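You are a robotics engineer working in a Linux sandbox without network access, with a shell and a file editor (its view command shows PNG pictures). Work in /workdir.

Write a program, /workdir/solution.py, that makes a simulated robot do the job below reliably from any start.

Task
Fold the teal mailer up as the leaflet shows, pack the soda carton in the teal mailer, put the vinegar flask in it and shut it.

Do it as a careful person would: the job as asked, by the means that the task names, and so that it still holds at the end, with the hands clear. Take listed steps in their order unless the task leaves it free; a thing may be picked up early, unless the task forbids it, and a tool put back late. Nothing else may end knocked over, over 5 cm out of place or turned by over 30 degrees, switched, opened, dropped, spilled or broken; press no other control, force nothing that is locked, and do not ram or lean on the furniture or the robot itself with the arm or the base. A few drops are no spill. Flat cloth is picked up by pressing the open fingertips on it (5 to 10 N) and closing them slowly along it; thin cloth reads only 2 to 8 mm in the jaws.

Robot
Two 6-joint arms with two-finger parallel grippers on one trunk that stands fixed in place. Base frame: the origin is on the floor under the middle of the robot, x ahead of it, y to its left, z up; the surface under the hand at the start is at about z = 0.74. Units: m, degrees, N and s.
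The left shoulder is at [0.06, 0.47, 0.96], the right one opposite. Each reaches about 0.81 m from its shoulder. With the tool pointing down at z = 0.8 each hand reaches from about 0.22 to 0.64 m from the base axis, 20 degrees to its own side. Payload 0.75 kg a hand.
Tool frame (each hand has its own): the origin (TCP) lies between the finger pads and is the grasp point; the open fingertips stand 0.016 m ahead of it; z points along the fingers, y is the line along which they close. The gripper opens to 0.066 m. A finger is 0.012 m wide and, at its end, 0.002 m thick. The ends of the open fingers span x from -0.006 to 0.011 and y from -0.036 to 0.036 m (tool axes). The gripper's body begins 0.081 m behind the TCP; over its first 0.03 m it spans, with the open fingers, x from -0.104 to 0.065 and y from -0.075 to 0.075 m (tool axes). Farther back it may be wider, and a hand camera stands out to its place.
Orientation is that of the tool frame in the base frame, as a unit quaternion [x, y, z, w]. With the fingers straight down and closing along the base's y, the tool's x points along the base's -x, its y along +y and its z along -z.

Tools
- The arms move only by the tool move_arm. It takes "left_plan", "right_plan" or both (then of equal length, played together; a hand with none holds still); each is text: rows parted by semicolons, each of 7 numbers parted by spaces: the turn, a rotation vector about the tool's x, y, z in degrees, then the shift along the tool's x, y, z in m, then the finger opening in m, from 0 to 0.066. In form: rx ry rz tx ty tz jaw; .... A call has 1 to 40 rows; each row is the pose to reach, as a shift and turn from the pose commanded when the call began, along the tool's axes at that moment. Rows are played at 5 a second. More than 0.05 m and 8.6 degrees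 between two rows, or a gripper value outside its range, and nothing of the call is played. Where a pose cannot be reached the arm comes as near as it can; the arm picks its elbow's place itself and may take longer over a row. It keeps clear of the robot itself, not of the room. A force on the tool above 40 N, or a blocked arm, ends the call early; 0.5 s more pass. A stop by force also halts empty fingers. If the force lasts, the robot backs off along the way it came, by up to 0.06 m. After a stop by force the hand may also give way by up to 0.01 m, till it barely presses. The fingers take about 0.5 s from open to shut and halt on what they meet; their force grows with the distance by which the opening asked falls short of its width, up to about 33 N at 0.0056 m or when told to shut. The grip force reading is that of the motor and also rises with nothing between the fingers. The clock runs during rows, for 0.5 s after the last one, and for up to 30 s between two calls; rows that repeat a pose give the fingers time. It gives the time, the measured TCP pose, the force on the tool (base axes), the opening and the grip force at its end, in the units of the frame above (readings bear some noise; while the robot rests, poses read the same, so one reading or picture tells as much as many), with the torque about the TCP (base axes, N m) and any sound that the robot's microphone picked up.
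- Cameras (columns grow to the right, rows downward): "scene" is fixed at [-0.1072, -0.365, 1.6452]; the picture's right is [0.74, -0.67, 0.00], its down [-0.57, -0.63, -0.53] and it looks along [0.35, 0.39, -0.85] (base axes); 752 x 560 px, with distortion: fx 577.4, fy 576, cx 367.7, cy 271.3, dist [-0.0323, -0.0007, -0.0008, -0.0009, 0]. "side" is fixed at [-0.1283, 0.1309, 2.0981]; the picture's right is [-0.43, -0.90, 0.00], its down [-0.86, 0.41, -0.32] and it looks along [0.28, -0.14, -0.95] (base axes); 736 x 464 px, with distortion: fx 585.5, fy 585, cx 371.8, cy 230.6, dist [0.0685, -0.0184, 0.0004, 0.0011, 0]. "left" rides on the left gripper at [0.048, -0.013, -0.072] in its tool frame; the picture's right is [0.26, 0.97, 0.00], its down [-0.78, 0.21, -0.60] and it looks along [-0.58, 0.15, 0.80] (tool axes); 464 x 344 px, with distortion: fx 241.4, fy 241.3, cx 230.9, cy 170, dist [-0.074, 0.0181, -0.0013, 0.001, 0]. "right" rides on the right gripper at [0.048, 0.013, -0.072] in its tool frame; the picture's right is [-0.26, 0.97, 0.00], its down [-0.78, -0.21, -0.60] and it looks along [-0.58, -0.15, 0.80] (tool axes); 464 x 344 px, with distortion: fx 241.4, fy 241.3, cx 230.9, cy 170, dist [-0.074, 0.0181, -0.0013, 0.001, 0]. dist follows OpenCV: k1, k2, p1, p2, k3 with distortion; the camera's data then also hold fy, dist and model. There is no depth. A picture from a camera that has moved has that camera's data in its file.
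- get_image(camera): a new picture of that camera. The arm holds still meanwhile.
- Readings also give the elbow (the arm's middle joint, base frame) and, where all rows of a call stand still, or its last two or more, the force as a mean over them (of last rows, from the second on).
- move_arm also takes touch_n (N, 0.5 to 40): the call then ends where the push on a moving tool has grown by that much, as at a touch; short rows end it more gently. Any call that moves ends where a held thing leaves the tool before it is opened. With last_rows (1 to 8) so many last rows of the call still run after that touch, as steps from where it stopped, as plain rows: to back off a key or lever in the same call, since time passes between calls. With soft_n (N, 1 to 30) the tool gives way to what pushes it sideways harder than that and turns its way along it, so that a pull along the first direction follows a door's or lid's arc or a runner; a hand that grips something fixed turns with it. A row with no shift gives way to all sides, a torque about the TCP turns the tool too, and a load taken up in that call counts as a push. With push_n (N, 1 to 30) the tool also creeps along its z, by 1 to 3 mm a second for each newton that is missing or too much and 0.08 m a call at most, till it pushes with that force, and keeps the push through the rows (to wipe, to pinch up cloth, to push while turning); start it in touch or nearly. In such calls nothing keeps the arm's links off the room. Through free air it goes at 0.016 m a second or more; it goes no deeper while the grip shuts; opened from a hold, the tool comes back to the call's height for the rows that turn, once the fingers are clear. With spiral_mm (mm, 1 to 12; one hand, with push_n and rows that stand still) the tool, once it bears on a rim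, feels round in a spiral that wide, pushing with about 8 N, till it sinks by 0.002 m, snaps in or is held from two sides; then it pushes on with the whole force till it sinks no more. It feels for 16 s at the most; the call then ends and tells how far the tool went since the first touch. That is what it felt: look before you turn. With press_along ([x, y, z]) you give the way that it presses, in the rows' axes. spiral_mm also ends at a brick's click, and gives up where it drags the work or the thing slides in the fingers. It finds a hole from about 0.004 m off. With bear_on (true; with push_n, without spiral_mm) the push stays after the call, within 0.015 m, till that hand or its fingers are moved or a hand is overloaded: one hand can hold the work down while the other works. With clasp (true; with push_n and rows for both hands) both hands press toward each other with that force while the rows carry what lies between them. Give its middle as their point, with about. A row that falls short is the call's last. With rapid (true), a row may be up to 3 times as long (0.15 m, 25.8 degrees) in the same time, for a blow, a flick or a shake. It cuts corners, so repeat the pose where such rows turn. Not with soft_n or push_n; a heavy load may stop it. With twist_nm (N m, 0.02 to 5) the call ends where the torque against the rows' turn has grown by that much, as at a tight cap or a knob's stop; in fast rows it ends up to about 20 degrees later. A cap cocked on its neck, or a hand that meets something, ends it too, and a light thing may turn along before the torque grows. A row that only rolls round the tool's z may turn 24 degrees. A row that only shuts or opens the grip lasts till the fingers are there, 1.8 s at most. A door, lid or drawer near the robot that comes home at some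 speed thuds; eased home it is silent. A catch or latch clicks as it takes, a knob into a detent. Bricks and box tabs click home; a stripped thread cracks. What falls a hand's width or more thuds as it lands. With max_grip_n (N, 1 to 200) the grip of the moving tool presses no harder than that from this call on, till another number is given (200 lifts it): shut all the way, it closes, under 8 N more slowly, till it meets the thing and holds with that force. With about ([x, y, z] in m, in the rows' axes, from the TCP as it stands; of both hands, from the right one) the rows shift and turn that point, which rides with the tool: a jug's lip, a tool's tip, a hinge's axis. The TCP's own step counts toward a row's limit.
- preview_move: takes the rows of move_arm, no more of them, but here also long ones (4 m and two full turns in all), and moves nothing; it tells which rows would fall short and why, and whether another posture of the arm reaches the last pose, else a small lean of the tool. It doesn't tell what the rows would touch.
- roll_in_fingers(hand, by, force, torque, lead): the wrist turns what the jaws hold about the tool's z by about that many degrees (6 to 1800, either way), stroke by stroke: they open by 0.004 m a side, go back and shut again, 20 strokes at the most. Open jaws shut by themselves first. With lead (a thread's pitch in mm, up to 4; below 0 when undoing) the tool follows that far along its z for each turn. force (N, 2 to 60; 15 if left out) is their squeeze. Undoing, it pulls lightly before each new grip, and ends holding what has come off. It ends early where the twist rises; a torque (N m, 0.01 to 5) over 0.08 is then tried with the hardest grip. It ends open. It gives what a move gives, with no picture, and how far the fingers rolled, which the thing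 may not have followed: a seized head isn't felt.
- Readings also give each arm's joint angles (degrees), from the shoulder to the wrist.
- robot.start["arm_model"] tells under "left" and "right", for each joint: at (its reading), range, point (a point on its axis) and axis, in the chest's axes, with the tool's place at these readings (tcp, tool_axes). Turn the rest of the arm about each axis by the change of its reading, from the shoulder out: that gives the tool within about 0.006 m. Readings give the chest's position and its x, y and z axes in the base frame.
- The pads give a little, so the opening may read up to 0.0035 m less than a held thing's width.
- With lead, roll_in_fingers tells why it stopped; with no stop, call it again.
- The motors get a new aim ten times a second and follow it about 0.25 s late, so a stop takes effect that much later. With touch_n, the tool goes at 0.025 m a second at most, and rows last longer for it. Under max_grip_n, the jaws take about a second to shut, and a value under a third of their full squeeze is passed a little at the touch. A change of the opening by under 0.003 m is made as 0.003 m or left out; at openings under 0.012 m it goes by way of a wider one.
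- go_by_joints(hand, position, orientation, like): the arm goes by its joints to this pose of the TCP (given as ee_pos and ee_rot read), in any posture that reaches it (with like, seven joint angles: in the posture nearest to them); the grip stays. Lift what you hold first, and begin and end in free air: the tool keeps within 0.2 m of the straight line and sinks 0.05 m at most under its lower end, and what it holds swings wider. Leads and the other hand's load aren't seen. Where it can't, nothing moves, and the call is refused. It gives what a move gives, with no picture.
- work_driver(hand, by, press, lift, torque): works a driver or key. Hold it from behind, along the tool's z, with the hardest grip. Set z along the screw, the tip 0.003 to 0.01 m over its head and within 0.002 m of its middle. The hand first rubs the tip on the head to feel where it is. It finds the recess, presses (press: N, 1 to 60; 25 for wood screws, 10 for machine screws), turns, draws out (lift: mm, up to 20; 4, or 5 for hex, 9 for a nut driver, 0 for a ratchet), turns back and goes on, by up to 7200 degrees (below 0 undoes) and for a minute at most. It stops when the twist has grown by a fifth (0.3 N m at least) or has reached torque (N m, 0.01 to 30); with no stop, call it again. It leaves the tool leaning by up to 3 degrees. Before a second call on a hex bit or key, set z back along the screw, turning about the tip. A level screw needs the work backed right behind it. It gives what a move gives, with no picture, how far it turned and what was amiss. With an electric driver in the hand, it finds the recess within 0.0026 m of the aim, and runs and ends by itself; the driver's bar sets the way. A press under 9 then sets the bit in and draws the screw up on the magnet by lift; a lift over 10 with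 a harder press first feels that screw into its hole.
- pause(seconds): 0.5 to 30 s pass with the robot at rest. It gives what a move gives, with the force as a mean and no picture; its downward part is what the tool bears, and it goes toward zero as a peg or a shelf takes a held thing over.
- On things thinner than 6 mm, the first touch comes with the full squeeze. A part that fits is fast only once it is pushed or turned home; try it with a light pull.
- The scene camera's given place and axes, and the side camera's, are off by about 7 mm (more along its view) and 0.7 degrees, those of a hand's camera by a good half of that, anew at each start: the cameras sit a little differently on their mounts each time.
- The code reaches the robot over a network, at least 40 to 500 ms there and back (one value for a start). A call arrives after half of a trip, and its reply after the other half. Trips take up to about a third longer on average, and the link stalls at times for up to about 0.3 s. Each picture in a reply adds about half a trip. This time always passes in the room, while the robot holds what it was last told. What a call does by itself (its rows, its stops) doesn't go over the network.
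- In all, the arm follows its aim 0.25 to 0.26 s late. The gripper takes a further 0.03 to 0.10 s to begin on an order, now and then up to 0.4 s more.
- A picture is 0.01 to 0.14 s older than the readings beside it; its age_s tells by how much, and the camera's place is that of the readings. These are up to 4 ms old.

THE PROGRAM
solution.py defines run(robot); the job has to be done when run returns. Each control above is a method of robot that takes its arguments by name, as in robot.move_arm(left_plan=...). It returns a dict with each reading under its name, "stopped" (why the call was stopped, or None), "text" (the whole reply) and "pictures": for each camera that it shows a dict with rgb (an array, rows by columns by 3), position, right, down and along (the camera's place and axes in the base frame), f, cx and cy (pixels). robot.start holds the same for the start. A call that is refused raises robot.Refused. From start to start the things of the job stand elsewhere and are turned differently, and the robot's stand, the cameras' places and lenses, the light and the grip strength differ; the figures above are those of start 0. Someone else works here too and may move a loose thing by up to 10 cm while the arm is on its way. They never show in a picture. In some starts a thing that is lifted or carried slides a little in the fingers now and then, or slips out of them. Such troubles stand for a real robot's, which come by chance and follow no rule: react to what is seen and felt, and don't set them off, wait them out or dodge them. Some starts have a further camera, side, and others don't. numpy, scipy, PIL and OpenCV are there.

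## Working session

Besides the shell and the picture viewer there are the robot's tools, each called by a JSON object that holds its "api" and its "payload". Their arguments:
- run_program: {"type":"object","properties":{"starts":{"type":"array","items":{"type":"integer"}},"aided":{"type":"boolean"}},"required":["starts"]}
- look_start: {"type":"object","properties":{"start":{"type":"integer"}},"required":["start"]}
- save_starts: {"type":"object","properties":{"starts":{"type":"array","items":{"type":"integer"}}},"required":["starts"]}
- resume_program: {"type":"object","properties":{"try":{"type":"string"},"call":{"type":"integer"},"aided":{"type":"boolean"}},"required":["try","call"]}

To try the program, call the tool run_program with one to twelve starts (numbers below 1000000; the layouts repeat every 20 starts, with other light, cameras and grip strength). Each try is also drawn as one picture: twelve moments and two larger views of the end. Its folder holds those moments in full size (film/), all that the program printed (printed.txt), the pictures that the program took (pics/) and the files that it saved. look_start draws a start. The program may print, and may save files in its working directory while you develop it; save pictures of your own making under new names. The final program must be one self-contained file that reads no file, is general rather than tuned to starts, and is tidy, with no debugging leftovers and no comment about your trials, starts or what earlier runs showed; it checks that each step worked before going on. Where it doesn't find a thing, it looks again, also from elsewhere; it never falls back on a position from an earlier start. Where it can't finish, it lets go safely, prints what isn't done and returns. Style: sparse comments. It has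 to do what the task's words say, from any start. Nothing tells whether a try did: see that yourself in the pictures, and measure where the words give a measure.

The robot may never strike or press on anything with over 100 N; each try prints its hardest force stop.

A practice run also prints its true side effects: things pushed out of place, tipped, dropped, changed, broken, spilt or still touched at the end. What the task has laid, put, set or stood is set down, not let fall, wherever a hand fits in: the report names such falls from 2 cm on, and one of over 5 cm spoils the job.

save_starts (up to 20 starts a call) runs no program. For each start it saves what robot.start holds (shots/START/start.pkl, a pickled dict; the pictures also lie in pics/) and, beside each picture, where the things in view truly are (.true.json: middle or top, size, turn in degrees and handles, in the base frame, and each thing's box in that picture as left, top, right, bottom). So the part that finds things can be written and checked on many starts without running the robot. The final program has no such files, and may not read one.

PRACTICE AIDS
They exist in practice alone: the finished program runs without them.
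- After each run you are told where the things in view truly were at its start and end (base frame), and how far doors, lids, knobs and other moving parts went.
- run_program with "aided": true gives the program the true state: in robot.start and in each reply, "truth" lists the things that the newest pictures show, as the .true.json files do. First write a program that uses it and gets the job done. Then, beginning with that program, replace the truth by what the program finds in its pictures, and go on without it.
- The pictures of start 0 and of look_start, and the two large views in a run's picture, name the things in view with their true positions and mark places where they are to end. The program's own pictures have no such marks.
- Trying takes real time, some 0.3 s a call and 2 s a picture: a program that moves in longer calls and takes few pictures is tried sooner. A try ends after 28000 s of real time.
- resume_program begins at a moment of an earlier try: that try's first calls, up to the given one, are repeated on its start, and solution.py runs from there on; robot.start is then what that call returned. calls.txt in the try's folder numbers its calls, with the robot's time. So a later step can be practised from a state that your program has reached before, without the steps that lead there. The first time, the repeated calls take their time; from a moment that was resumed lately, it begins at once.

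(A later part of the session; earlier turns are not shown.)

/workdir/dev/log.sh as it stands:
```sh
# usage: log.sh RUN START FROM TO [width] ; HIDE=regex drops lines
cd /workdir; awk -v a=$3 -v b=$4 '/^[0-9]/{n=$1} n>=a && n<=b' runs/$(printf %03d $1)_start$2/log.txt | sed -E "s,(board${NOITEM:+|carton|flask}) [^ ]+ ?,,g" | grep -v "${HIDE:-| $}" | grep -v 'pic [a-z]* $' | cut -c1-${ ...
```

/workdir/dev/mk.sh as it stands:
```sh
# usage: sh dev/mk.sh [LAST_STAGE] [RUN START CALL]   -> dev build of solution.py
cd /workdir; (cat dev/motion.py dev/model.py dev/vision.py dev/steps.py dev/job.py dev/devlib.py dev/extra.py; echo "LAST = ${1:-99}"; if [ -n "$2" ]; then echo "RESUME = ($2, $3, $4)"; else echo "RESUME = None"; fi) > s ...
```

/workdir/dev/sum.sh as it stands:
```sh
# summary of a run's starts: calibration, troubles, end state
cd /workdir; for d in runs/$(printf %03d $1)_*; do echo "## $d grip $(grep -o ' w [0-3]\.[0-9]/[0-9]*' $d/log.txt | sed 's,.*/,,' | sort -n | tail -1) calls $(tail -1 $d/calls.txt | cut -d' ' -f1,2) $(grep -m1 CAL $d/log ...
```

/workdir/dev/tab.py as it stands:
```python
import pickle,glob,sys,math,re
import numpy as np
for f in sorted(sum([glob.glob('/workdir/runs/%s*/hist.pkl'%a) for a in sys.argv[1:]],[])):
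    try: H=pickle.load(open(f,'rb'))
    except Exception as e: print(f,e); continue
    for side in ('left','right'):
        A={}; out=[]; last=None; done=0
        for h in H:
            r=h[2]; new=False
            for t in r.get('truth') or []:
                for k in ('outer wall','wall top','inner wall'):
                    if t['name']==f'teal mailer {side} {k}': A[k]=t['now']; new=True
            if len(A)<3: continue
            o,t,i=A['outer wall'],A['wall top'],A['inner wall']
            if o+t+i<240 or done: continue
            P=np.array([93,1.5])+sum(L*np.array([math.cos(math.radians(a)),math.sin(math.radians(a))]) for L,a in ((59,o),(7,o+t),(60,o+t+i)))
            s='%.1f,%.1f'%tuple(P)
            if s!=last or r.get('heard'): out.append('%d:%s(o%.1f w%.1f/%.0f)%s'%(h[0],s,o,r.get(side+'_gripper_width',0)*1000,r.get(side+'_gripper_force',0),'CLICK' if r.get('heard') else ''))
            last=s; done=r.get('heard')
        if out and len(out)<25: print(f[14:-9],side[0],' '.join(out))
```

View /workdir/runs/055_start3/film.png

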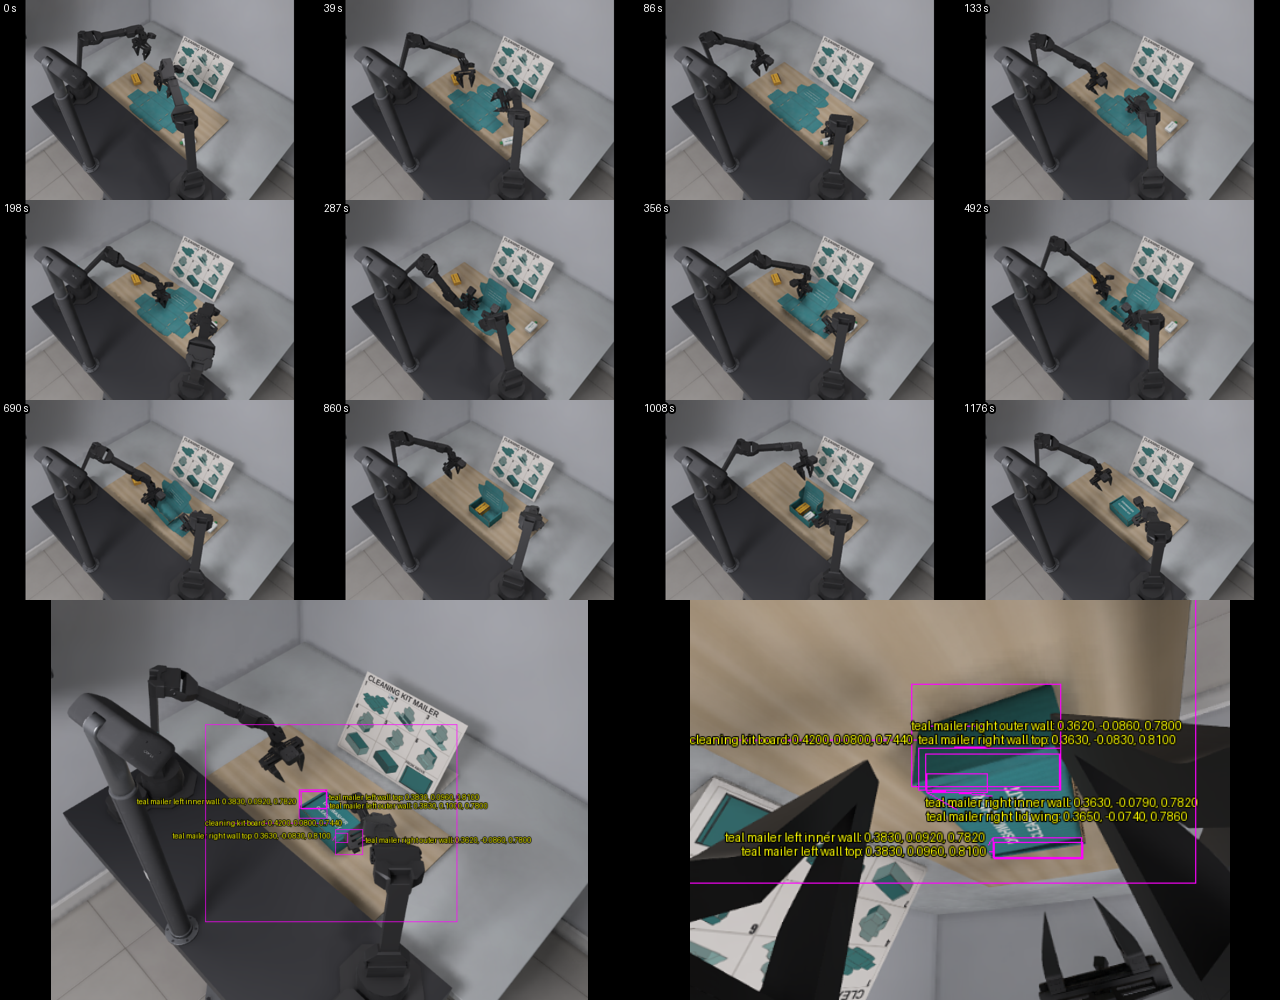

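```bash
cd /workdir; sh dev/mk.sh; tail -2 solution.py
```

```text
LAST = 99
RESUME = None
```

{"api": "run_program", "payload": {"starts": [5,6,8,11,13,15], "aided": true}}

```text
start 5: the program ran to its end; ended at 1133 s after 412 calls; force stops 0; side effects: none; picture: runs/056_start5/film.png
truly, at the start (base frame, m): teal mailer middle [0.342, 0.03, 0.75], turned -90.0 degrees; soda carton middle [0.32, 0.354, 0.764], turned 16.0 degrees; teal mailer inside top [0.346, 0.03, 0.752], turned -90.0 degrees; vinegar flask middle [0.323, -0.307, 0.761], turned 147.0 degrees; teal mailer right wall top middle [0.342, -0.126, 0.75], turned to -0.0 degrees (shut 90.0, open 0.0); teal mailer right inner wall middle [0.342, -0.158, 0.75], turned to -0.0 degrees (shut 90.0, open 0.0); teal mailer right outer wall middle [0.342, -0.093, 0.75], turned to 0.0 degrees (shut 90.0, open 0.0); teal mailer right front ear middle [0.257, -0.085, 0.75], turned to -0.0 degrees (shut 90.0, open 0.0); teal mailer right back ear middle [0.427, -0.085, 0.75], turned to 0.0 degrees (shut 90.0, open 0.0); teal mailer left outer wall middle [0.342, 0.153, 0.75], turned to 0.0 degrees (shut 90.0, open 0.0); teal mailer left wall top middle [0.342, 0.186, 0.75], turned to -0.0 degrees (shut 90.0, open 0.0); teal mailer left front ear middle [0.257, 0.145, 0.75], turned to -0.0 degrees (shut 90.0, open 0.0); teal mailer left inner wall middle [0.342, 0.218, 0.75], turned to -0.0 degrees (shut 90.0, open 0.0); teal mailer left back ear middle [0.427, 0.145, 0.75], turned to 0.0 degrees (shut 90.0, open 0.0); teal mailer front wall middle [0.256, 0.03, 0.75], turned to 0.0 degrees (shut 90.0, open 0.0); teal mailer back wall middle [0.428, 0.03, 0.75], turned to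 -0.0 degrees (shut 90.0, open 0.0)
truly, at the end (base frame, m): teal mailer middle [0.356, 0.0, 0.75], turned -92.0 degrees; soda carton middle [0.362, 0.033, 0.767], turned -2.0 degrees; teal mailer inside top [0.36, 0.0, 0.752], turned -92.0 degrees; vinegar flask middle [0.348, -0.033, 0.764], turned 179.0 degrees; teal mailer right wall top middle [0.353, -0.09, 0.81], turned to 83.0 degrees (shut 90.0, open 0.0); teal mailer front wall middle [0.299, 0.002, 0.78], turned to 89.5 degrees (shut 90.0, open 0.0); teal mailer right inner wall middle [0.353, -0.086, 0.781], turned to 96.2 degrees (shut 90.0, open 0.0); teal mailer right front ear middle [0.321, -0.089, 0.779], turned to 89.5 degrees (shut 90.0, open 0.0); teal mailer right outer wall middle [0.353, -0.094, 0.78], turned to 89.6 degrees (shut 90.0, open 0.0); teal mailer lid middle [0.419, -0.002, 0.864], turned to -5.5 degrees (shut 90.0, open 0.0); teal mailer right back ear middle [0.385, -0.091, 0.779], turned to 89.5 degrees (shut 90.0, open 0.0); teal mailer back wall middle [0.412, -0.002, 0.78], turned to 89.4 degrees (shut 90.0, open 0.0); teal mailer right lid wing middle [0.416, -0.106, 0.865], turned to 0.0 degrees (shut 90.0, open 0.0); teal mailer left wall top middle [0.358, 0.09, 0.81], turned to 82.6 degrees (shut 90.0, open 0.0); teal mailer left inner wall middle [0.358, 0.086, 0.781], turned to 96.6 degrees (shut 90.0, open 0.0); teal mailer tuck flap middle [0.427, -0.002, 0.944], turned to -0.0 degrees (shut 90.0, open 0.0)
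truly, parts that move: teal mailer right wall top turns from 90 (shut) to 0 (open) degrees: -0 at the start, -0.2 to 98.6 on the way, 83 at the end; teal mailer right inner wall turns from 90 (shut) to 0 (open) degrees: -0 at the start, -0 to 109.2 on the way, 96.2 at the end; teal mailer right outer wall turns from 90 (shut) to 0 (open) degrees: 0 at the start, -0.3 to 90.4 on the way, 89.6 at the end; teal mailer right front ear turns from 90 (shut) to 0 (open) degrees: -0 at the start, -27.9 to 172 on the way, 89.5 at the end; teal mailer right back ear turns from 90 (shut) to 0 (open) degrees: 0 at the start, 0 to 165.5 on the way, 89.5 at the end; teal mailer left outer wall turns from 90 (shut) to 0 (open) degrees: 0 at the start, -3 to 90 on the way, 89.6 at the end; teal mailer left wall top turns from 90 (shut) to 0 (open) degrees: -0 at the start, -0 to 98.1 on the way, 82.6 at the end; teal mailer left front ear turns from 90 (shut) to 0 (open) degrees: -0 at the start, -27.9 to 168.8 on the way, 89.5 at the end
Trying to put the vinegar flask in: the right hand missed its hold.
Trying to put the vinegar flask in: the vinegar flask does not lie well in the mailer.
Trying to put the vinegar flask in: a move ended early: stopped in row 12 (right hand): the force on the tool changed by as much as was asked; the commanded pos
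Trying to put the vinegar flask in: a move ended early: stopped in row 11 (right hand): the force on the tool changed by as much as was asked; the commanded pos
Not done: put the vinegar flask in, fold the left wing, fold the right wing, shut the mailer.

start 6: the program ran to its end; ended at 1023 s after 414 calls; force stops 0; side effects: none; picture: runs/056_start6/film.png
truly, at the start (base frame, m): teal mailer middle [0.342, 0.03, 0.75], turned -90.0 degrees; soda carton middle [0.426, 0.302, 0.764], turned 19.0 degrees; teal mailer inside top [0.346, 0.03, 0.752], turned -90.0 degrees; vinegar flask middle [0.285, -0.317, 0.761], turned -117.0 degrees; teal mailer left outer wall middle [0.342, 0.153, 0.75], turned to 0.0 degrees (shut 90.0, open 0.0); teal mailer left wall top middle [0.342, 0.186, 0.75], turned to -0.0 degrees (shut 90.0, open 0.0); teal mailer left front ear middle [0.257, 0.145, 0.75], turned to -0.0 degrees (shut 90.0, open 0.0); teal mailer right wall top middle [0.342, -0.126, 0.75], turned to -0.0 degrees (shut 90.0, open 0.0); teal mailer left inner wall middle [0.342, 0.218, 0.75], turned to -0.0 degrees (shut 90.0, open 0.0); teal mailer right outer wall middle [0.342, -0.093, 0.75], turned to 0.0 degrees (shut 90.0, open 0.0); teal mailer right inner wall middle [0.342, -0.158, 0.75], turned to -0.0 degrees (shut 90.0, open 0.0); teal mailer left back ear middle [0.427, 0.145, 0.75], turned to 0.0 degrees (shut 90.0, open 0.0); teal mailer right front ear middle [0.257, -0.085, 0.75], turned to -0.0 degrees (shut 90.0, open 0.0); teal mailer right back ear middle [0.427, -0.085, 0.75], turned to 0.0 degrees (shut 90.0, open 0.0); teal mailer front wall middle [0.256, 0.03, 0.75], turned to 0.0 degrees (shut 90.0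, open 0.0); teal mailer back wall middle [0.428, 0.03, 0.75], turned to -0.0 degrees (shut 90.0, open 0.0)
truly, at the end (base frame, m): teal mailer middle [0.358, 0.006, 0.75], turned -90.0 degrees; soda carton middle [0.365, 0.039, 0.767], turned 0.0 degrees; teal mailer inside top [0.362, 0.006, 0.752], turned -90.0 degrees; vinegar flask middle [0.362, -0.03, 0.764], turned 0.0 degrees; teal mailer left wall top middle [0.357, 0.096, 0.81], turned to 82.4 degrees (shut 90.0, open 0.0); teal mailer right wall top middle [0.359, -0.084, 0.81], turned to 89.2 degrees (shut 90.0, open 0.0); teal mailer left outer wall middle [0.357, 0.1, 0.78], turned to 89.6 degrees (shut 90.0, open 0.0); teal mailer left front ear middle [0.325, 0.096, 0.779], turned to 89.5 degrees (shut 90.0, open 0.0); teal mailer right outer wall middle [0.359, -0.087, 0.78], turned to 89.5 degrees (shut 90.0, open 0.0); teal mailer right front ear middle [0.327, -0.084, 0.779], turned to 89.5 degrees (shut 90.0, open 0.0); teal mailer left inner wall middle [0.357, 0.092, 0.781], turned to 96.8 degrees (shut 90.0, open 0.0); teal mailer left lid wing middle [0.358, 0.088, 0.786], turned to 90.6 degrees (shut 90.0, open 0.0); teal mailer right inner wall middle [0.359, -0.08, 0.781], turned to 90.1 degrees (shut 90.0, open 0.0); teal mailer right lid wing middle [0.359, -0.075, 0.786], turned to 93.3 degrees (shut 90.0, open 0.0); teal mailer left back ear middle [0.388, 0.096, 0.778], turned to 89.5 degrees (shut 90.0, open 0.0); teal mailer right back ear middle [0.39, -0.084, 0.778], turned to 89.5 degrees (shut 90.0, open 0.0)
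truly, parts that move: teal mailer left outer wall turns from 90 (shut) to 0 (open) degrees: 0 at the start, -1.8 to 90.3 on the way, 89.6 at the end; teal mailer left wall top turns from 90 (shut) to 0 (open) degrees: -0 at the start, -0.2 to 97.7 on the way, 82.4 at the end; teal mailer left front ear turns from 90 (shut) to 0 (open) degrees: -0 at the start, -27.5 to 164.9 on the way, 89.5 at the end; teal mailer right wall top turns from 90 (shut) to 0 (open) degrees: -0 at the start, -0.2 to 98.6 on the way, 89.2 at the end; teal mailer left inner wall turns from 90 (shut) to 0 (open) degrees: -0 at the start, -0 to 108.4 on the way, 96.8 at the end; teal mailer right outer wall turns from 90 (shut) to 0 (open) degrees: 0 at the start, -2 to 90.5 on the way, 89.5 at the end; teal mailer right inner wall turns from 90 (shut) to 0 (open) degrees: -0 at the start, -0 to 109.6 on the way, 90.1 at the end; teal mailer left back ear turns from 90 (shut) to 0 (open) degrees: 0 at the start, 0 to 170.8 on the way, 89.5 at the end
The mailer is folded, packed and shut.

start 8: the program ran to its end; ended at 1279 s after 475 calls; force stops 0; side effects: none; picture: runs/056_start8/film.png
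truly, at the start (base frame, m): teal mailer middle [0.342, -0.02, 0.75], turned -90.0 degrees; soda carton middle [0.36, 0.35, 0.764], turned -133.0 degrees; teal mailer inside top [0.346, -0.02, 0.752], turned -90.0 degrees; vinegar flask middle [0.359, -0.359, 0.761], turned 10.0 degrees; teal mailer left wall top middle [0.342, 0.136, 0.75], turned to -0.0 degrees (shut 90.0, open 0.0); teal mailer left inner wall middle [0.342, 0.168, 0.75], turned to -0.0 degrees (shut 90.0, open 0.0); teal mailer left outer wall middle [0.342, 0.103, 0.75], turned to 0.0 degrees (shut 90.0, open 0.0); teal mailer left front ear middle [0.257, 0.095, 0.75], turned to -0.0 degrees (shut 90.0, open 0.0); teal mailer right outer wall middle [0.342, -0.143, 0.75], turned to 0.0 degrees (shut 90.0, open 0.0); teal mailer right wall top middle [0.342, -0.176, 0.75], turned to -0.0 degrees (shut 90.0, open 0.0); teal mailer left back ear middle [0.427, 0.095, 0.75], turned to 0.0 degrees (shut 90.0, open 0.0); teal mailer right inner wall middle [0.342, -0.208, 0.75], turned to -0.0 degrees (shut 90.0, open 0.0); teal mailer right front ear middle [0.257, -0.135, 0.75], turned to -0.0 degrees (shut 90.0, open 0.0); teal mailer right back ear middle [0.427, -0.135, 0.75], turned to 0.0 degrees (shut 90.0, open 0.0); teal mailer front wall middle [0.256, -0.02, 0.75], turned to 0.0 degrees (shut 90.0, open 0.0); teal mailer back wall middle [0.428, -0.02, 0.75], turned to -0.0 degrees (shut 90.0, open 0.0)
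truly, at the end (base frame, m): teal mailer middle [0.358, -0.023, 0.751], turned -88.0 degrees; soda carton middle [0.366, 0.013, 0.767], turned -179.0 degrees; teal mailer inside top [0.362, -0.023, 0.752], turned -88.0 degrees; vinegar flask middle [0.365, -0.054, 0.764], turned -179.0 degrees; teal mailer right lid wing middle [0.365, -0.103, 0.841], turned to 93.9 degrees (shut 90.0, open 0.0); teal mailer tuck flap middle [0.323, -0.024, 0.89], turned to 68.8 degrees (shut 90.0, open 0.0); teal mailer right wall top middle [0.36, -0.113, 0.809], turned to 95.0 degrees (shut 90.0, open 0.0); teal mailer right outer wall middle [0.36, -0.116, 0.78], turned to 89.5 degrees (shut 90.0, open 0.0); teal mailer right front ear middle [0.329, -0.114, 0.779], turned to 89.5 degrees (shut 90.0, open 0.0); teal mailer right inner wall middle [0.36, -0.109, 0.78], turned to 84.3 degrees (shut 90.0, open 0.0); teal mailer right back ear middle [0.392, -0.112, 0.779], turned to 89.5 degrees (shut 90.0, open 0.0); teal mailer left lid wing middle [0.361, 0.058, 0.841], turned to 93.2 degrees (shut 90.0, open 0.0); teal mailer lid middle [0.381, -0.022, 0.853], turned to 36.6 degrees (shut 90.0, open 0.0); teal mailer left wall top middle [0.356, 0.067, 0.81], turned to 81.3 degrees (shut 90.0, open 0.0); teal mailer front wall middle [0.302, -0.024, 0.78], turned to 90.3 degrees (shut 90.0, open 0.0); teal mailer left front ear middle [0.324, 0.067, 0.779], turned to 89.5 degrees (shut 90.0, open 0.0)
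truly, parts that move: teal mailer left wall top turns from 90 (shut) to 0 (open) degrees: -0 at the start, -0.2 to 97.6 on the way, 81.3 at the end; teal mailer left inner wall turns from 90 (shut) to 0 (open) degrees: -0 at the start, -0 to 109.8 on the way, 97.9 at the end; teal mailer left outer wall turns from 90 (shut) to 0 (open) degrees: 0 at the start, -2 to 90.4 on the way, 89.6 at the end; teal mailer left front ear turns from 90 (shut) to 0 (open) degrees: -0 at the start, -24.2 to 172 on the way, 89.5 at the end; teal mailer right outer wall turns from 90 (shut) to 0 (open) degrees: 0 at the start, -1.9 to 90.4 on the way, 89.5 at the end; teal mailer right wall top turns from 90 (shut) to 0 (open) degrees: -0 at the start, -0.2 to 98.3 on the way, 95 at the end; teal mailer left back ear turns from 90 (shut) to 0 (open) degrees: 0 at the start, 0 to 169.4 on the way, 89.5 at the end; teal mailer right inner wall turns from 90 (shut) to 0 (open) degrees: -0 at the start, -0 to 108.7 on the way, 84.3 at the end
Trying to put the vinegar flask in: a move was refused: row 1 steps farther than a row can; nothing moved.
Trying to shut the mailer: a move ended early: stopped in row 4 (left hand): the held thing left the tool; the commanded pose is now the measured one.
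Trying to shut the mailer: a move ended early: stopped in row 4 (left hand): the held thing left the tool; the commanded pose is now the measured one.
Trying to shut the mailer: a move ended early: stopped in row 4 (left hand): the held thing left the tool; the commanded pose is now the measured one.
Trying to shut the mailer: a move ended early: stopped in row 4 (left hand): the held thing left the tool; the commanded pose is now the measured one.
Not done: shut the mailer.

start 11: the program ran to its end; ended at 963 s after 399 calls; force stops 0; side effects: none; picture: runs/056_start11/film.png
truly, at the start (base frame, m): teal mailer middle [0.342, 0.03, 0.75], turned -90.0 degrees; soda carton middle [0.284, 0.327, 0.764], turned -105.0 degrees; teal mailer inside top [0.346, 0.03, 0.752], turned -90.0 degrees; vinegar flask middle [0.436, -0.328, 0.761], turned -14.0 degrees; teal mailer right front ear middle [0.257, -0.085, 0.75], turned to -0.0 degrees (shut 90.0, open 0.0); teal mailer left front ear middle [0.257, 0.145, 0.75], turned to -0.0 degrees (shut 90.0, open 0.0); teal mailer right outer wall middle [0.342, -0.093, 0.75], turned to 0.0 degrees (shut 90.0, open 0.0); teal mailer right wall top middle [0.342, -0.126, 0.75], turned to -0.0 degrees (shut 90.0, open 0.0); teal mailer right inner wall middle [0.342, -0.158, 0.75], turned to -0.0 degrees (shut 90.0, open 0.0); teal mailer front wall middle [0.256, 0.03, 0.75], turned to 0.0 degrees (shut 90.0, open 0.0); teal mailer left outer wall middle [0.342, 0.153, 0.75], turned to 0.0 degrees (shut 90.0, open 0.0); teal mailer left wall top middle [0.342, 0.186, 0.75], turned to -0.0 degrees (shut 90.0, open 0.0); teal mailer left inner wall middle [0.342, 0.218, 0.75], turned to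 -0.0 degrees (shut 90.0, open 0.0); teal mailer right back ear middle [0.427, -0.085, 0.75], turned to 0.0 degrees (shut 90.0, open 0.0); teal mailer left back ear middle [0.427, 0.145, 0.75], turned to 0.0 degrees (shut 90.0, open 0.0); teal mailer back wall middle [0.428, 0.03, 0.75], turned to -0.0 degrees (shut 90.0, open 0.0)
truly, at the end (base frame, m): teal mailer middle [0.357, 0.003, 0.75], turned -90.0 degrees; soda carton middle [0.363, 0.036, 0.767], turned 179.0 degrees; teal mailer inside top [0.361, 0.003, 0.752], turned -90.0 degrees; vinegar flask middle [0.358, -0.033, 0.764], turned -1.0 degrees; teal mailer left wall top middle [0.357, 0.093, 0.81], turned to 81.5 degrees (shut 90.0, open 0.0); teal mailer right wall top middle [0.356, -0.087, 0.81], turned to 81.1 degrees (shut 90.0, open 0.0); teal mailer left outer wall middle [0.357, 0.097, 0.78], turned to 89.6 degrees (shut 90.0, open 0.0); teal mailer left front ear middle [0.325, 0.094, 0.779], turned to 89.5 degrees (shut 90.0, open 0.0); teal mailer right outer wall middle [0.356, -0.09, 0.78], turned to 89.6 degrees (shut 90.0, open 0.0); teal mailer left inner wall middle [0.357, 0.09, 0.782], turned to 97.7 degrees (shut 90.0, open 0.0); teal mailer right front ear middle [0.324, -0.087, 0.779], turned to 89.5 degrees (shut 90.0, open 0.0); teal mailer left lid wing middle [0.358, 0.084, 0.786], turned to 93.0 degrees (shut 90.0, open 0.0); teal mailer right inner wall middle [0.356, -0.083, 0.782], turned to 98.1 degrees (shut 90.0, open 0.0); teal mailer right lid wing middle [0.356, -0.077, 0.786], turned to 93.6 degrees (shut 90.0, open 0.0); teal mailer left back ear middle [0.388, 0.093, 0.778], turned to 89.5 degrees (shut 90.0, open 0.0); teal mailer lid middle [0.357, 0.003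, 0.807], turned to 91.1 degrees (shut 90.0, open 0.0)
truly, parts that move: teal mailer right front ear turns from 90 (shut) to 0 (open) degrees: -0 at the start, -22.4 to 172 on the way, 89.5 at the end; teal mailer left front ear turns from 90 (shut) to 0 (open) degrees: -0 at the start, -22.4 to 168.9 on the way, 89.5 at the end; teal mailer right outer wall turns from 90 (shut) to 0 (open) degrees: 0 at the start, -0.8 to 90.4 on the way, 89.6 at the end; teal mailer right wall top turns from 90 (shut) to 0 (open) degrees: -0 at the start, -0.2 to 98.2 on the way, 81.1 at the end; teal mailer right inner wall turns from 90 (shut) to 0 (open) degrees: -0 at the start, -0 to 109.4 on the way, 98.1 at the end; teal mailer front wall turns from 90 (shut) to 0 (open) degrees: 0 at the start, 0 to 144.4 on the way, 89.2 at the end; teal mailer left outer wall turns from 90 (shut) to 0 (open) degrees: 0 at the start, -1.2 to 90.4 on the way, 89.6 at the end; teal mailer left wall top turns from 90 (shut) to 0 (open) degrees: -0 at the start, -0.2 to 96.4 on the way, 81.5 at the end
The mailer is folded, packed and shut.

start 13: the program ran to its end; ended at 1112 s after 464 calls; force stops 0; side effects: none; picture: runs/056_start13/film.png
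truly, at the start (base frame, m): teal mailer middle [0.342, 0.03, 0.75], turned -90.0 degrees; soda carton middle [0.287, 0.312, 0.764], turned -122.0 degrees; teal mailer inside top [0.346, 0.03, 0.752], turned -90.0 degrees; vinegar flask middle [0.345, -0.335, 0.761], turned -177.0 degrees; teal mailer left inner wall middle [0.342, 0.218, 0.75], turned to -0.0 degrees (shut 90.0, open 0.0); teal mailer left wall top middle [0.342, 0.186, 0.75], turned to -0.0 degrees (shut 90.0, open 0.0); teal mailer left back ear middle [0.427, 0.145, 0.75], turned to 0.0 degrees (shut 90.0, open 0.0); teal mailer left outer wall middle [0.342, 0.153, 0.75], turned to 0.0 degrees (shut 90.0, open 0.0); teal mailer right inner wall middle [0.342, -0.158, 0.75], turned to -0.0 degrees (shut 90.0, open 0.0); teal mailer right wall top middle [0.342, -0.126, 0.75], turned to -0.0 degrees (shut 90.0, open 0.0); teal mailer right outer wall middle [0.342, -0.093, 0.75], turned to 0.0 degrees (shut 90.0, open 0.0); teal mailer left lid wing middle [0.513, 0.134, 0.75], turned to 0.0 degrees (shut 90.0, open 0.0); teal mailer right front ear middle [0.257, -0.085, 0.75], turned to -0.0 degrees (shut 90.0, open 0.0); teal mailer left front ear middle [0.257, 0.145, 0.75], turned to -0.0 degrees (shut 90.0, open 0.0); teal mailer right back ear middle [0.427, -0.085, 0.75], turned to 0.0 degrees (shut 90.0, open 0.0); teal mailer back wall middle [0.428, 0.03, 0.75], turned to -0.0 degrees (shut 90.0, open 0.0)
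truly, at the end (base frame, m): teal mailer middle [0.363, 0.003, 0.75], turned -86.0 degrees; soda carton middle [0.369, 0.036, 0.767], turned 5.0 degrees; teal mailer inside top [0.367, 0.004, 0.752], turned -86.0 degrees; vinegar flask middle [0.369, -0.033, 0.764], turned -176.0 degrees; teal mailer left wall top middle [0.357, 0.093, 0.81], turned to 82.4 degrees (shut 90.0, open 0.0); teal mailer right wall top middle [0.37, -0.087, 0.81], turned to 81.2 degrees (shut 90.0, open 0.0); teal mailer left outer wall middle [0.357, 0.097, 0.78], turned to 89.6 degrees (shut 90.0, open 0.0); teal mailer left inner wall middle [0.357, 0.089, 0.781], turned to 96.8 degrees (shut 90.0, open 0.0); teal mailer left lid wing middle [0.358, 0.084, 0.786], turned to 93.5 degrees (shut 90.0, open 0.0); teal mailer left front ear middle [0.325, 0.091, 0.779], turned to 89.5 degrees (shut 90.0, open 0.0); teal mailer left back ear middle [0.388, 0.095, 0.778], turned to 89.5 degrees (shut 90.0, open 0.0); teal mailer right outer wall middle [0.37, -0.09, 0.78], turned to 89.6 degrees (shut 90.0, open 0.0); teal mailer right front ear middle [0.338, -0.089, 0.779], turned to 89.5 degrees (shut 90.0, open 0.0); teal mailer right inner wall middle [0.369, -0.083, 0.782], turned to 98.0 degrees (shut 90.0, open 0.0); teal mailer right lid wing middle [0.369, -0.077, 0.786], turned to 93.5 degrees (shut 90.0, open 0.0); teal mailer right back ear middle [0.4, -0.085, 0.778], turned to 89.5 degrees (shut 90.0, open 0.0)
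truly, parts that move: teal mailer left inner wall turns from 90 (shut) to 0 (open) degrees: -0 at the start, -0 to 109.1 on the way, 96.8 at the end; teal mailer left wall top turns from 90 (shut) to 0 (open) degrees: -0 at the start, -0 to 97.3 on the way, 82.4 at the end; teal mailer left back ear turns from 90 (shut) to 0 (open) degrees: 0 at the start, 0 to 170.3 on the way, 89.5 at the end; teal mailer left outer wall turns from 90 (shut) to 0 (open) degrees: 0 at the start, -4.4 to 90.4 on the way, 89.6 at the end; teal mailer right inner wall turns from 90 (shut) to 0 (open) degrees: -0 at the start, -0 to 109 on the way, 98 at the end; teal mailer right wall top turns from 90 (shut) to 0 (open) degrees: -0 at the start, -0.1 to 98.3 on the way, 81.2 at the end; teal mailer right outer wall turns from 90 (shut) to 0 (open) degrees: 0 at the start, -1.4 to 90.5 on the way, 89.6 at the end; teal mailer left lid wing turns from 90 (shut) to 0 (open) degrees: 0 at the start, -2.2 to 171.9 on the way, 93.5 at the end
Trying to put the vinegar flask in: the vinegar flask did not go down.
The mailer is folded, packed and shut.

start 15: the program ran to its end; ended at 1058 s after 440 calls; force stops 0; side effects: none; picture: runs/056_start15/film.png
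truly, at the start (base frame, m): teal mailer middle [0.342, 0.08, 0.75], turned -90.0 degrees; soda carton middle [0.356, 0.421, 0.764], turned 107.0 degrees; teal mailer inside top [0.346, 0.08, 0.752], turned -90.0 degrees; vinegar flask middle [0.286, -0.267, 0.761], turned -62.0 degrees; teal mailer left inner wall middle [0.342, 0.268, 0.75], turned to -0.0 degrees (shut 90.0, open 0.0); teal mailer left wall top middle [0.342, 0.236, 0.75], turned to -0.0 degrees (shut 90.0, open 0.0); teal mailer left back ear middle [0.427, 0.195, 0.75], turned to 0.0 degrees (shut 90.0, open 0.0); teal mailer left outer wall middle [0.342, 0.203, 0.75], turned to 0.0 degrees (shut 90.0, open 0.0); teal mailer left lid wing middle [0.513, 0.183, 0.75], turned to 0.0 degrees (shut 90.0, open 0.0); teal mailer right front ear middle [0.257, -0.035, 0.75], turned to -0.0 degrees (shut 90.0, open 0.0); teal mailer right outer wall middle [0.342, -0.043, 0.75], turned to 0.0 degrees (shut 90.0, open 0.0); teal mailer right wall top middle [0.342, -0.076, 0.75], turned to -0.0 degrees (shut 90.0, open 0.0); teal mailer right inner wall middle [0.342, -0.108, 0.75], turned to -0.0 degrees (shut 90.0, open 0.0); teal mailer front wall middle [0.256, 0.08, 0.75], turned to 0.0 degrees (shut 90.0, open 0.0); teal mailer right back ear middle [0.427, -0.035, 0.75], turned to 0.0 degrees (shut 90.0, open 0.0); teal mailer left front ear middle [0.257, 0.195, 0.75], turned to -0.0 degrees (shut 90.0, open 0.0)
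truly, at the end (base frame, m): teal mailer middle [0.361, -0.006, 0.75], turned -95.0 degrees; soda carton middle [0.369, 0.025, 0.767], turned -5.0 degrees; teal mailer inside top [0.365, -0.007, 0.752], turned -95.0 degrees; teal mailer left wall top middle [0.369, 0.084, 0.81], turned to 81.5 degrees (shut 90.0, open 0.0); teal mailer right wall top middle [0.354, -0.096, 0.809], turned to 94.9 degrees (shut 90.0, open 0.0); teal mailer left outer wall middle [0.37, 0.087, 0.78], turned to 89.6 degrees (shut 90.0, open 0.0); teal mailer left front ear middle [0.338, 0.086, 0.779], turned to 89.5 degrees (shut 90.0, open 0.0); teal mailer left inner wall middle [0.369, 0.08, 0.782], turned to 97.7 degrees (shut 90.0, open 0.0); teal mailer right outer wall middle [0.353, -0.099, 0.78], turned to 89.6 degrees (shut 90.0, open 0.0); teal mailer left lid wing middle [0.369, 0.074, 0.786], turned to 93.3 degrees (shut 90.0, open 0.0); teal mailer right front ear middle [0.322, -0.093, 0.779], turned to 89.5 degrees (shut 90.0, open 0.0); teal mailer right inner wall middle [0.354, -0.093, 0.78], turned to 85.3 degrees (shut 90.0, open 0.0); teal mailer left back ear middle [0.4, 0.081, 0.778], turned to 89.5 degrees (shut 90.0, open 0.0); teal mailer right lid wing middle [0.356, -0.07, 0.795], turned to 144.4 degrees (shut 90.0, open 0.0); teal mailer right back ear middle [0.385, -0.099, 0.778], turned to 89.5 degrees (shut 90.0, open 0.0); cleaning kit board middle [0.42, 0.08, 0.744], turned -90.0 degrees
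truly, parts that move: teal mailer left inner wall turns from 90 (shut) to 0 (open) degrees: -0 at the start, -0 to 109 on the way, 97.7 at the end; teal mailer left wall top turns from 90 (shut) to 0 (open) degrees: -0 at the start, -0.3 to 97.9 on the way, 81.5 at the end; teal mailer left back ear turns from 90 (shut) to 0 (open) degrees: 0 at the start, 0 to 172 on the way, 89.5 at the end; teal mailer left outer wall turns from 90 (shut) to 0 (open) degrees: 0 at the start, -1.7 to 90.4 on the way, 89.6 at the end; teal mailer left lid wing turns from 90 (shut) to 0 (open) degrees: 0 at the start, -1.5 to 172 on the way, 93.3 at the end; teal mailer right front ear turns from 90 (shut) to 0 (open) degrees: -0 at the start, -26.5 to 171.8 on the way, 89.5 at the end; teal mailer right outer wall turns from 90 (shut) to 0 (open) degrees: 0 at the start, -2.7 to 90.4 on the way, 89.6 at the end; teal mailer right wall top turns from 90 (shut) to 0 (open) degrees: -0 at the start, -0.2 to 97.9 on the way, 94.9 at the end
Trying to shut the mailer: the lid does not stay shut.
The mailer is folded, packed and shut.
```

```bash
cd /workdir; sh dev/sum.sh 56; python3 dev/tab.py 056 | tail -40
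```

```text
## runs/056_start11 grip 33 calls 399 962.4 err [ 1.3 -2.   0.1] -0.2 ag 3532 0.82 min 0.73
## runs/056_start13 grip 34 calls 464 1112.3 err [-2.3 -5.4  0.4] -0.2 ag 3454 0.79 min 0.69
  357 put the vinegar flask in: the vinegar flask did not go down.
## runs/056_start15 grip 24 calls 440 1058.4 err [ 0.7  5.1 -1. ] 0.5 ag 3507 0.78 min 0.70
  415 shut the mailer: the lid does not stay shut.
## runs/056_start5 grip 27 calls 412 1132.8 err [5.3 4.3 0.7] 0.5 ag 3406 0.82 min 0.78
  333 put the vinegar flask in: the right hand missed its hold.
  368 put the vinegar flask in: the vinegar flask does not lie well in the mailer.
  388 put the vinegar flask in:  row 12 (right hand): the force on the tool changed by as much as was asked; the com
  408 put the vinegar flask in:  row 11 (right hand): the force on the tool changed by as much as was asked; the com
  412 Not done: put the vinegar flask in, fold the left wing, fold the right wing, shut the mailer.
## runs/056_start6 grip 32 calls 414 1022.9 err [ 4.8 -4.3 -0.1] -0.8 ag 3368 0.81 min 0.73
## runs/056_start8 grip 34 calls 474 1279.3 err [-2.2  5.4 -0.3] 0.7 ag 3386 0.86 min 0.76
  320 put the vinegar flask in: a move was refused: row 1 steps farther than a row can; nothing moved.
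  414 shut the mailer:  row 4 (left hand): the held thing left the tool; the commanded pose is now the measured one.
  433 shut the mailer:  row 4 (left hand): the held thing left the tool; the commanded pose is now the measured one.
  452 shut the mailer:  row 4 (left hand): the held thing left the tool; the commanded pose is now the measured one.
  471 shut the mailer:  row 4 (left hand): the held thing left the tool; the commanded pose is now the measured one.
  475 Not done: shut the mailer.
056_start11 l 203:66.5,3.5(o89.0 w27.4/2) 205:86.5,2.8(o89.9 w9.4/34) 206:86.5,1.7(o89.6 w10.1/8)CLICK
056_start11 r 269:64.8,3.9(o89.0 w27.4/1) 271:86.5,2.8(o90.0 w8.4/26) 272:86.5,1.6(o89.7 w9.1/3)CLICK
056_start13 l 218:66.3,3.4(o89.0 w27.9/2) 220:86.5,2.8(o89.9 w9.3/33) 221:86.4,2.5(o89.9 w8.7/33) 222:85.4,2.2(o89.7 w23.7/0) 223:85.3,2.1(o89.6 w23.7/0) 224:84.8,2.1(o89.6 w63.6/0) 225:85.2,2.0(o89.6 w60.6/0) 226:85.2,1.5(o90.4 w60.3/0)CLICK
056_start13 r 290:64.6,3.5(o90.0 w27.0/4) 291:64.7,3.4(o90.0 w27.0/4) 292:86.5,2.8(o90.0 w8.1/33) 293:86.5,1.6(o90.0 w8.4/33)CLICK
056_start15 l 218:66.0,3.5(o89.0 w27.8/2) 219:68.5,3.4(o89.0 w27.3/1) 220:86.5,2.8(o89.9 w9.1/23) 221:86.4,1.7(o89.7 w9.7/7)CLICK
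056_start15 r 284:65.8,3.6(o89.0 w27.4/1) 285:66.0,3.5(o89.0 w27.4/2) 286:86.5,2.8(o90.0 w8.5/20) 287:86.5,1.6(o90.0 w8.5/23)CLICK
056_start5 l 216:66.0,3.5(o89.0 w27.6/1) 218:86.5,2.6(o89.9 w8.5/26) 219:86.5,1.7(o90.0 w8.5/26)CLICK
056_start5 r 283:64.0,3.5(o90.3 w26.9/3) 284:64.1,3.5(o90.3 w26.9/3) 285:86.5,2.8(o90.0 w8.5/20) 286:86.5,1.4(o89.6 w9.2/4)CLICK
056_start6 l 216:66.1,3.5(o89.0 w26.5/1) 218:86.5,2.7(o89.9 w9.2/32) 219:86.4,1.7(o89.7 w9.9/8)CLICK
056_start6 r 282:64.1,3.5(o90.3 w27.2/5) 283:64.3,3.5(o90.2 w27.2/5) 284:86.5,2.8(o90.0 w8.2/25) 285:86.4,1.7(o89.7 w9.2/4)CLICK
056_start8 l 194:66.2,3.4(o89.0 w27.4/1) 196:86.5,2.9(o89.9 w9.2/33) 197:86.5,2.7(o89.9 w8.5/33) 198:85.3,2.3(o89.7 w23.7/0) 199:85.2,2.1(o89.6 w23.7/0) 200:84.8,2.1(o89.6 w65.5/0) 201:85.3,2.0(o89.6 w59.6/0) 202:85.3,1.6(o90.4 w59.6/0)CLICK
056_start8 r 266:64.7,3.5(o89.9 w26.3/6) 267:64.8,3.4(o89.9 w26.3/5) 268:86.5,2.7(o90.0 w8.1/26) 269:86.4,1.5(o89.7 w9.2/2)CLICK
```

```bash
cd /workdir; cat dev/tab.py; grep -n "== " runs/056_start5/log.txt runs/056_start8/log.txt runs/056_start15/log.txt | cut -c1-110 | grep -v " [0-6] "
```

```text
import pickle,glob,sys,math,re
import numpy as np
for f in sorted(sum([glob.glob('/workdir/runs/%s*/hist.pkl'%a) for a in sys.argv[1:]],[])):
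    try: H=pickle.load(open(f,'rb'))
    except Exception as e: print(f,e); continue
    for side in ('left','right'):
        A={}; out=[]; last=None; done=0
        for h in H:
            r=h[2]; new=False
            for t in r.get('truth') or []:
                for k in ('outer wall','wall top','inner wall'):
                    if t['name']==f'teal mailer {side} {k}': A[k]=t['now']; new=True
            if len(A)<3: continue
            o,t,i=A['outer wall'],A['wall top'],A['inner wall']
            if o+t+i<240 or done: continue
            P=np.array([93,1.5])+sum(L*np.array([math.cos(math.radians(a)),math.sin(math.radians(a))]) for L,a in ((59,o),(7,o+t),(60,o+t+i)))
            s='%.1f,%.1f'%tuple(P)
            if s!=last or r.get('heard'): out.append('%d:%s(o%.1f w%.1f/%.0f)%s'%(h[0],s,o,r.get(side+'_gripper_width',0)*1000,r.get(side+'_gripper_force',0),'CLICK' if r.get('heard') else ''))
            last=s; done=r.get('heard')
        if out and len(out)<25: print(f[14:-9],side[0],' '.join(out))
runs/056_start5/log.txt:266:== 7 roll in the right wall after call 254 t 716.2
runs/056_start5/log.txt:307:== 8 pack the soda carton after call 293 t 831.6
runs/056_start5/log.txt:337:== 9 put the vinegar flask in after call 323 t 906.9
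runs/056_start5/log.txt:356:== 9 put the vinegar flask in after call 340 t 956.2
runs/056_start5/log.txt:392:== 9 put the vinegar flask in after call 375 t 1043.8
runs/056_start5/log.txt:415:== 9 put the vinegar flask in after call 395 t 1091.2
runs/056_start8/log.txt:245:== 7 roll in the right wall after call 237 t 619.8
runs/056_start8/log.txt:286:== 8 pack the soda carton after call 276 t 727.4
runs/056_start8/log.txt:316:== 9 put the vinegar flask in after call 306 t 794.6
runs/056_start8/log.txt:340:== 9 put the vinegar flask in after call 328 t 844.2
runs/056_start8/log.txt:371:== 10 fold the left wing after call 359 t 915.9
runs/056_start8/log.txt:392:== 11 fold the right wing after call 378 t 961.3
runs/056_start8/log.txt:411:== 12 shut the mailer after call 396 t 1006.0
runs/056_start8/log.txt:437:== 12 shut the mailer after call 421 t 1081.6
runs/056_start8/log.txt:458:== 12 shut the mailer after call 440 t 1149.9
runs/056_start8/log.txt:479:== 12 shut the mailer after call 459 t 1218.7
runs/056_start15/log.txt:265:== 7 roll in the right wall after call 255 t 606.4
runs/056_start15/log.txt:306:== 8 pack the soda carton after call 294 t 706.4
runs/056_start15/log.txt:337:== 9 put the vinegar flask in after call 324 t 768.5
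runs/056_start15/log.txt:368:== 10 fold the left wing after call 355 t 833.8
runs/056_start15/log.txt:389:== 11 fold the right wing after call 374 t 875.4
runs/056_start15/log.txt:408:== 12 shut the mailer after call 392 t 915.8
runs/056_start15/log.txt:440:== 12 shut the mailer after call 422 t 994.7
```

```bash
cd /workdir; HIDE=xx sh dev/log.sh 56 5 323 392 150 | sed -E 's/ (L|R)(t|i|o|fe|be|w) [0-9-]+(\([0-9-]+\))?//g'
```

```text
323 LOOK lr 360,2,-0.7 err 5.3,5.1,0.6 ag 326 0.98 0s
== 9 put the vinegar flask in after call 323 t 906.9
324 locate l -114,326,220 e 0,1,-1 F 1,-2,-5 w 64.6/0 | 
324 locate r -106,-334,220 e 2,-4,1 F 2,1,-4 w 64.2/0 | 
326 SPOT vine 499,-279,180 like 1.78 err 8,6,1
327 reach l 0,300,130 e -2,1,-1 F -5,1,1 w 64.6/0 | box 355,-2,-1.5
328 pick r 148,-281,103 e -1,0,-1 F -9,-3,1 w 64.2/0 | box 355,-3,-1.5
329 pick r 154,-280,84 e 0,-1,-2 F 1,2,3 w 64.2/0 | 
330 SPOT vine 497,-279,180 like 1.58 err 6,6,1
331 pick r 141,-280,67 e -1,-1,-1 F 10,4,-4 w 64.2/0 | 
332 pick r 141,-280,7 e -3,0,-2 F -2,0,3 w 64.2/0 | flask 562,-316,760/179/0
333 grip r 141,-280,7 e -3,0,-3 F -3,-2,2 w 0.9/0 | 
Trying to put the vinegar flask in: the right hand missed its hold.
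334 let_go l 0,300,130 e 0,0,0 F 4,-2,0 w 64.6/0 | 
335 let_go l 0,310,184 e 0,0,-2 F 1,0,-5 w 64.6/0 | 
336 let_go r 137,-281,4 e 0,0,-1 F 1,1,4 w 20.9/0 | 
337 let_go r 130,-280,58 e -1,-2,-3 F 4,1,-5 w 20.9/0 | 
338 look l -20,170,115 e 0,0,1 F 0,1,2 w 64.6/0 | 
338 look r -20,-170,115 e 0,1,0 F 6,5,-2 w 63.7/0 | 
340 LOOK lr 361,2,-0.7 err 5.5,4.6,0.6 ag 321 0.99 0s
== 9 put the vinegar flask in after call 340 t 956.2
341 locate l -115,327,220 e 1,0,1 F 0,0,-4 w 64.6/0 | 
341 locate r -106,-333,220 e 0,1,0 F 0,1,-4 w 63.7/0 | 
343 SPOT vine 569,-310,180 like 1.53 err 7,6,0
344 reach l 0,300,130 e 1,1,-1 F -7,2,1 w 64.6/0 | box 355,-2,-1.5
345 pick r 216,-310,103 e -2,-2,-1 F -12,-3,0 w 63.7/0 | box 355,-3,-1.5
346 pick r 224,-309,84 e 0,0,1 F 0,0,3 w 63.7/0 | 
347 SPOT vine 568,-310,180 like 1.61 err 6,6,1
348 pick r 211,-310,67 e 0,1,0 F 13,4,-3 w 63.7/0 | 
349 pick r 211,-310,7 e -1,1,0 F 1,-1,4 w 63.7/0 | 
350 grip r 211,-310,7 e -3,0,-2 F -8,-3,5 w 45.5/10 | flask 560,-316,760/179/0
351 pick r 211,-310,21 e -4,0,-1 F 3,1,-8 w 45.5/10 | flask 560,-316,776/179/0
352 shift r 23,-302,20 e -1,0,0 F 6,2,-5 w 45.5/10 | flask 376,-304,776/179/0
353 look l -20,170,115 e 1,-2,0 F -3,3,0 w 64.6/0 | 
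354 LOOK l 361,1,-0.6 err 5.9,3.9,0.8 ag 168 0.99 0s
355 reach r -14,-34,90 e -2,0,-1 F -5,-10,0 w 45.5/10 | flask 344,-36,848/179/0
356 look l -20,170,115 e 2,-3,1 F 0,0,0 w 64.6/0 | 
357 LOOK l 361,1,-0.8 err 5.6,3.7,0.5 ag 165 0.84 0s
358 put_in r -14,-34,90 e -2,1,-1 F -5,-11,0 w 45.5/10 | 
360 set_down r -16,-34,82 e 0,1,0 F 0,0,1 w 45.5/10 | flask 344,-36,840/179/0
361 set_down r -16,-34,10 e 4,3,6 F 2,2,6 w 45.8/11 | FRONT 90 carton 360,28,768/-1/0 flask 348,-34,774/179/13 box 354,-3,-1.5
362 set_down r -16,-34,10 e 0,0,0 F 0,0,4 w 52.7/0 | carton 360,30,768/-1/0 flask 348,-34,764/179/0
363 set_down r -24,-34,90 e 1,-2,0 F 1,0,-4 w 52.7/0 | carton 360,28,768/-1/0 flask 346,-36,764/179/0
364 look l -20,170,115 e 0,-2,-1 F 3,-3,-2 w 64.6/0 | 
364 look r -20,-170,115 e 2,1,1 F 5,6,-2 w 64.6/0 | 
366 LOOK lr 359,2,-0.9 err 5.2,5.1,0.6 ag 327 0.99 0s
367 pack r -8,-34,110 e 0,1,-1 F -5,-10,0 w 64.6/0 | 
368 SPOT vine 350,-31,180 like 1.88 err 4,5,0
Trying to put the vinegar flask in: the vinegar flask does not lie well in the mailer.
369 let_go l -20,167,114 e 0,0,0 F 2,0,-1 w 64.6/0 | 
370 let_go l -29,186,165 e -1,1,0 F 2,-2,-5 w 64.6/0 | 
371 let_go r -8,-33,110 e 0,1,0 F -4,-8,1 w 64.6/0 | 
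372 let_go r -19,-33,164 e 0,-1,1 F 1,1,-5 w 64.6/0 | 
373 look l -20,170,115 e -2,3,1 F -1,1,3 w 64.6/0 | 
373 look r -20,-170,115 e 1,2,2 F 6,5,-3 w 64.6/0 | 
375 LOOK lr 360,2,-0.9 err 5.4,4.7,0.5 ag 334 0.99 0s
== 9 put the vinegar flask in after call 375 t 1043.8
376 locate l -115,327,220 e -2,1,-2 F 0,-1,-5 w 64.6/0 | 
376 locate r -104,-333,220 e 1,-1,1 F 0,1,-3 w 64.6/0 | 
378 SPOT vine none
379 locate l 33,479,220 e -1,0,1 F -7,-2,-1 w 64.6/0 | 
379 locate r 48,-481,220 e -1,0,-1 F -8,2,-2 w 64.6/0 | 
381 SPOT vine 350,-58,164 like 1.55 err 4,-22,-15
382 reach l 0,300,130 e 2,1,1 F 1,0,3 w 64.6/0 | 
383 pick r 2,-63,84 e -2,0,0 F 1,0,3 w 64.6/0 | 
384 SPOT vine 350,-30,180 like 1.78 err 4,6,1
385 pick r 2,-32,84 e 1,-1,-2 F 1,-1,3 w 64.6/0 | 
386 SPOT vine 350,-31,180 like 1.74 err 4,5,1
387 pick r -9,-33,67 e 1,0,0 F 1,0,3 w 64.6/0 | 
388 pick r -9,-33,7 e 0,2,17 F 2,3,0 w 64.4/0 | carton 360,32,768/-1/0 flask 348,-34,764/179/0 box 355,-1,-1.5
388   !! stopped : stopped in row 12 (right hand): the force on the tool changed by as much as was asked; the commanded pose now lies on the row's lin
Trying to put the vinegar flask in: a move ended early: stopped in row 12 (right hand): the force on the tool changed by as much as was asked; the com
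389 let_go l 0,300,130 e 1,0,0 F 1,0,2 w 64.6/0 | 
390 let_go l 0,310,184 e 0,2,0 F 0,0,-6 w 64.6/0 | 
391 let_go r -9,-31,24 e 1,1,3 F 3,5,-4 w 64.6/0 | 
392 let_go r -17,-31,78 e 3,0,1 F 1,0,-6 w 64.6/0 | 
```

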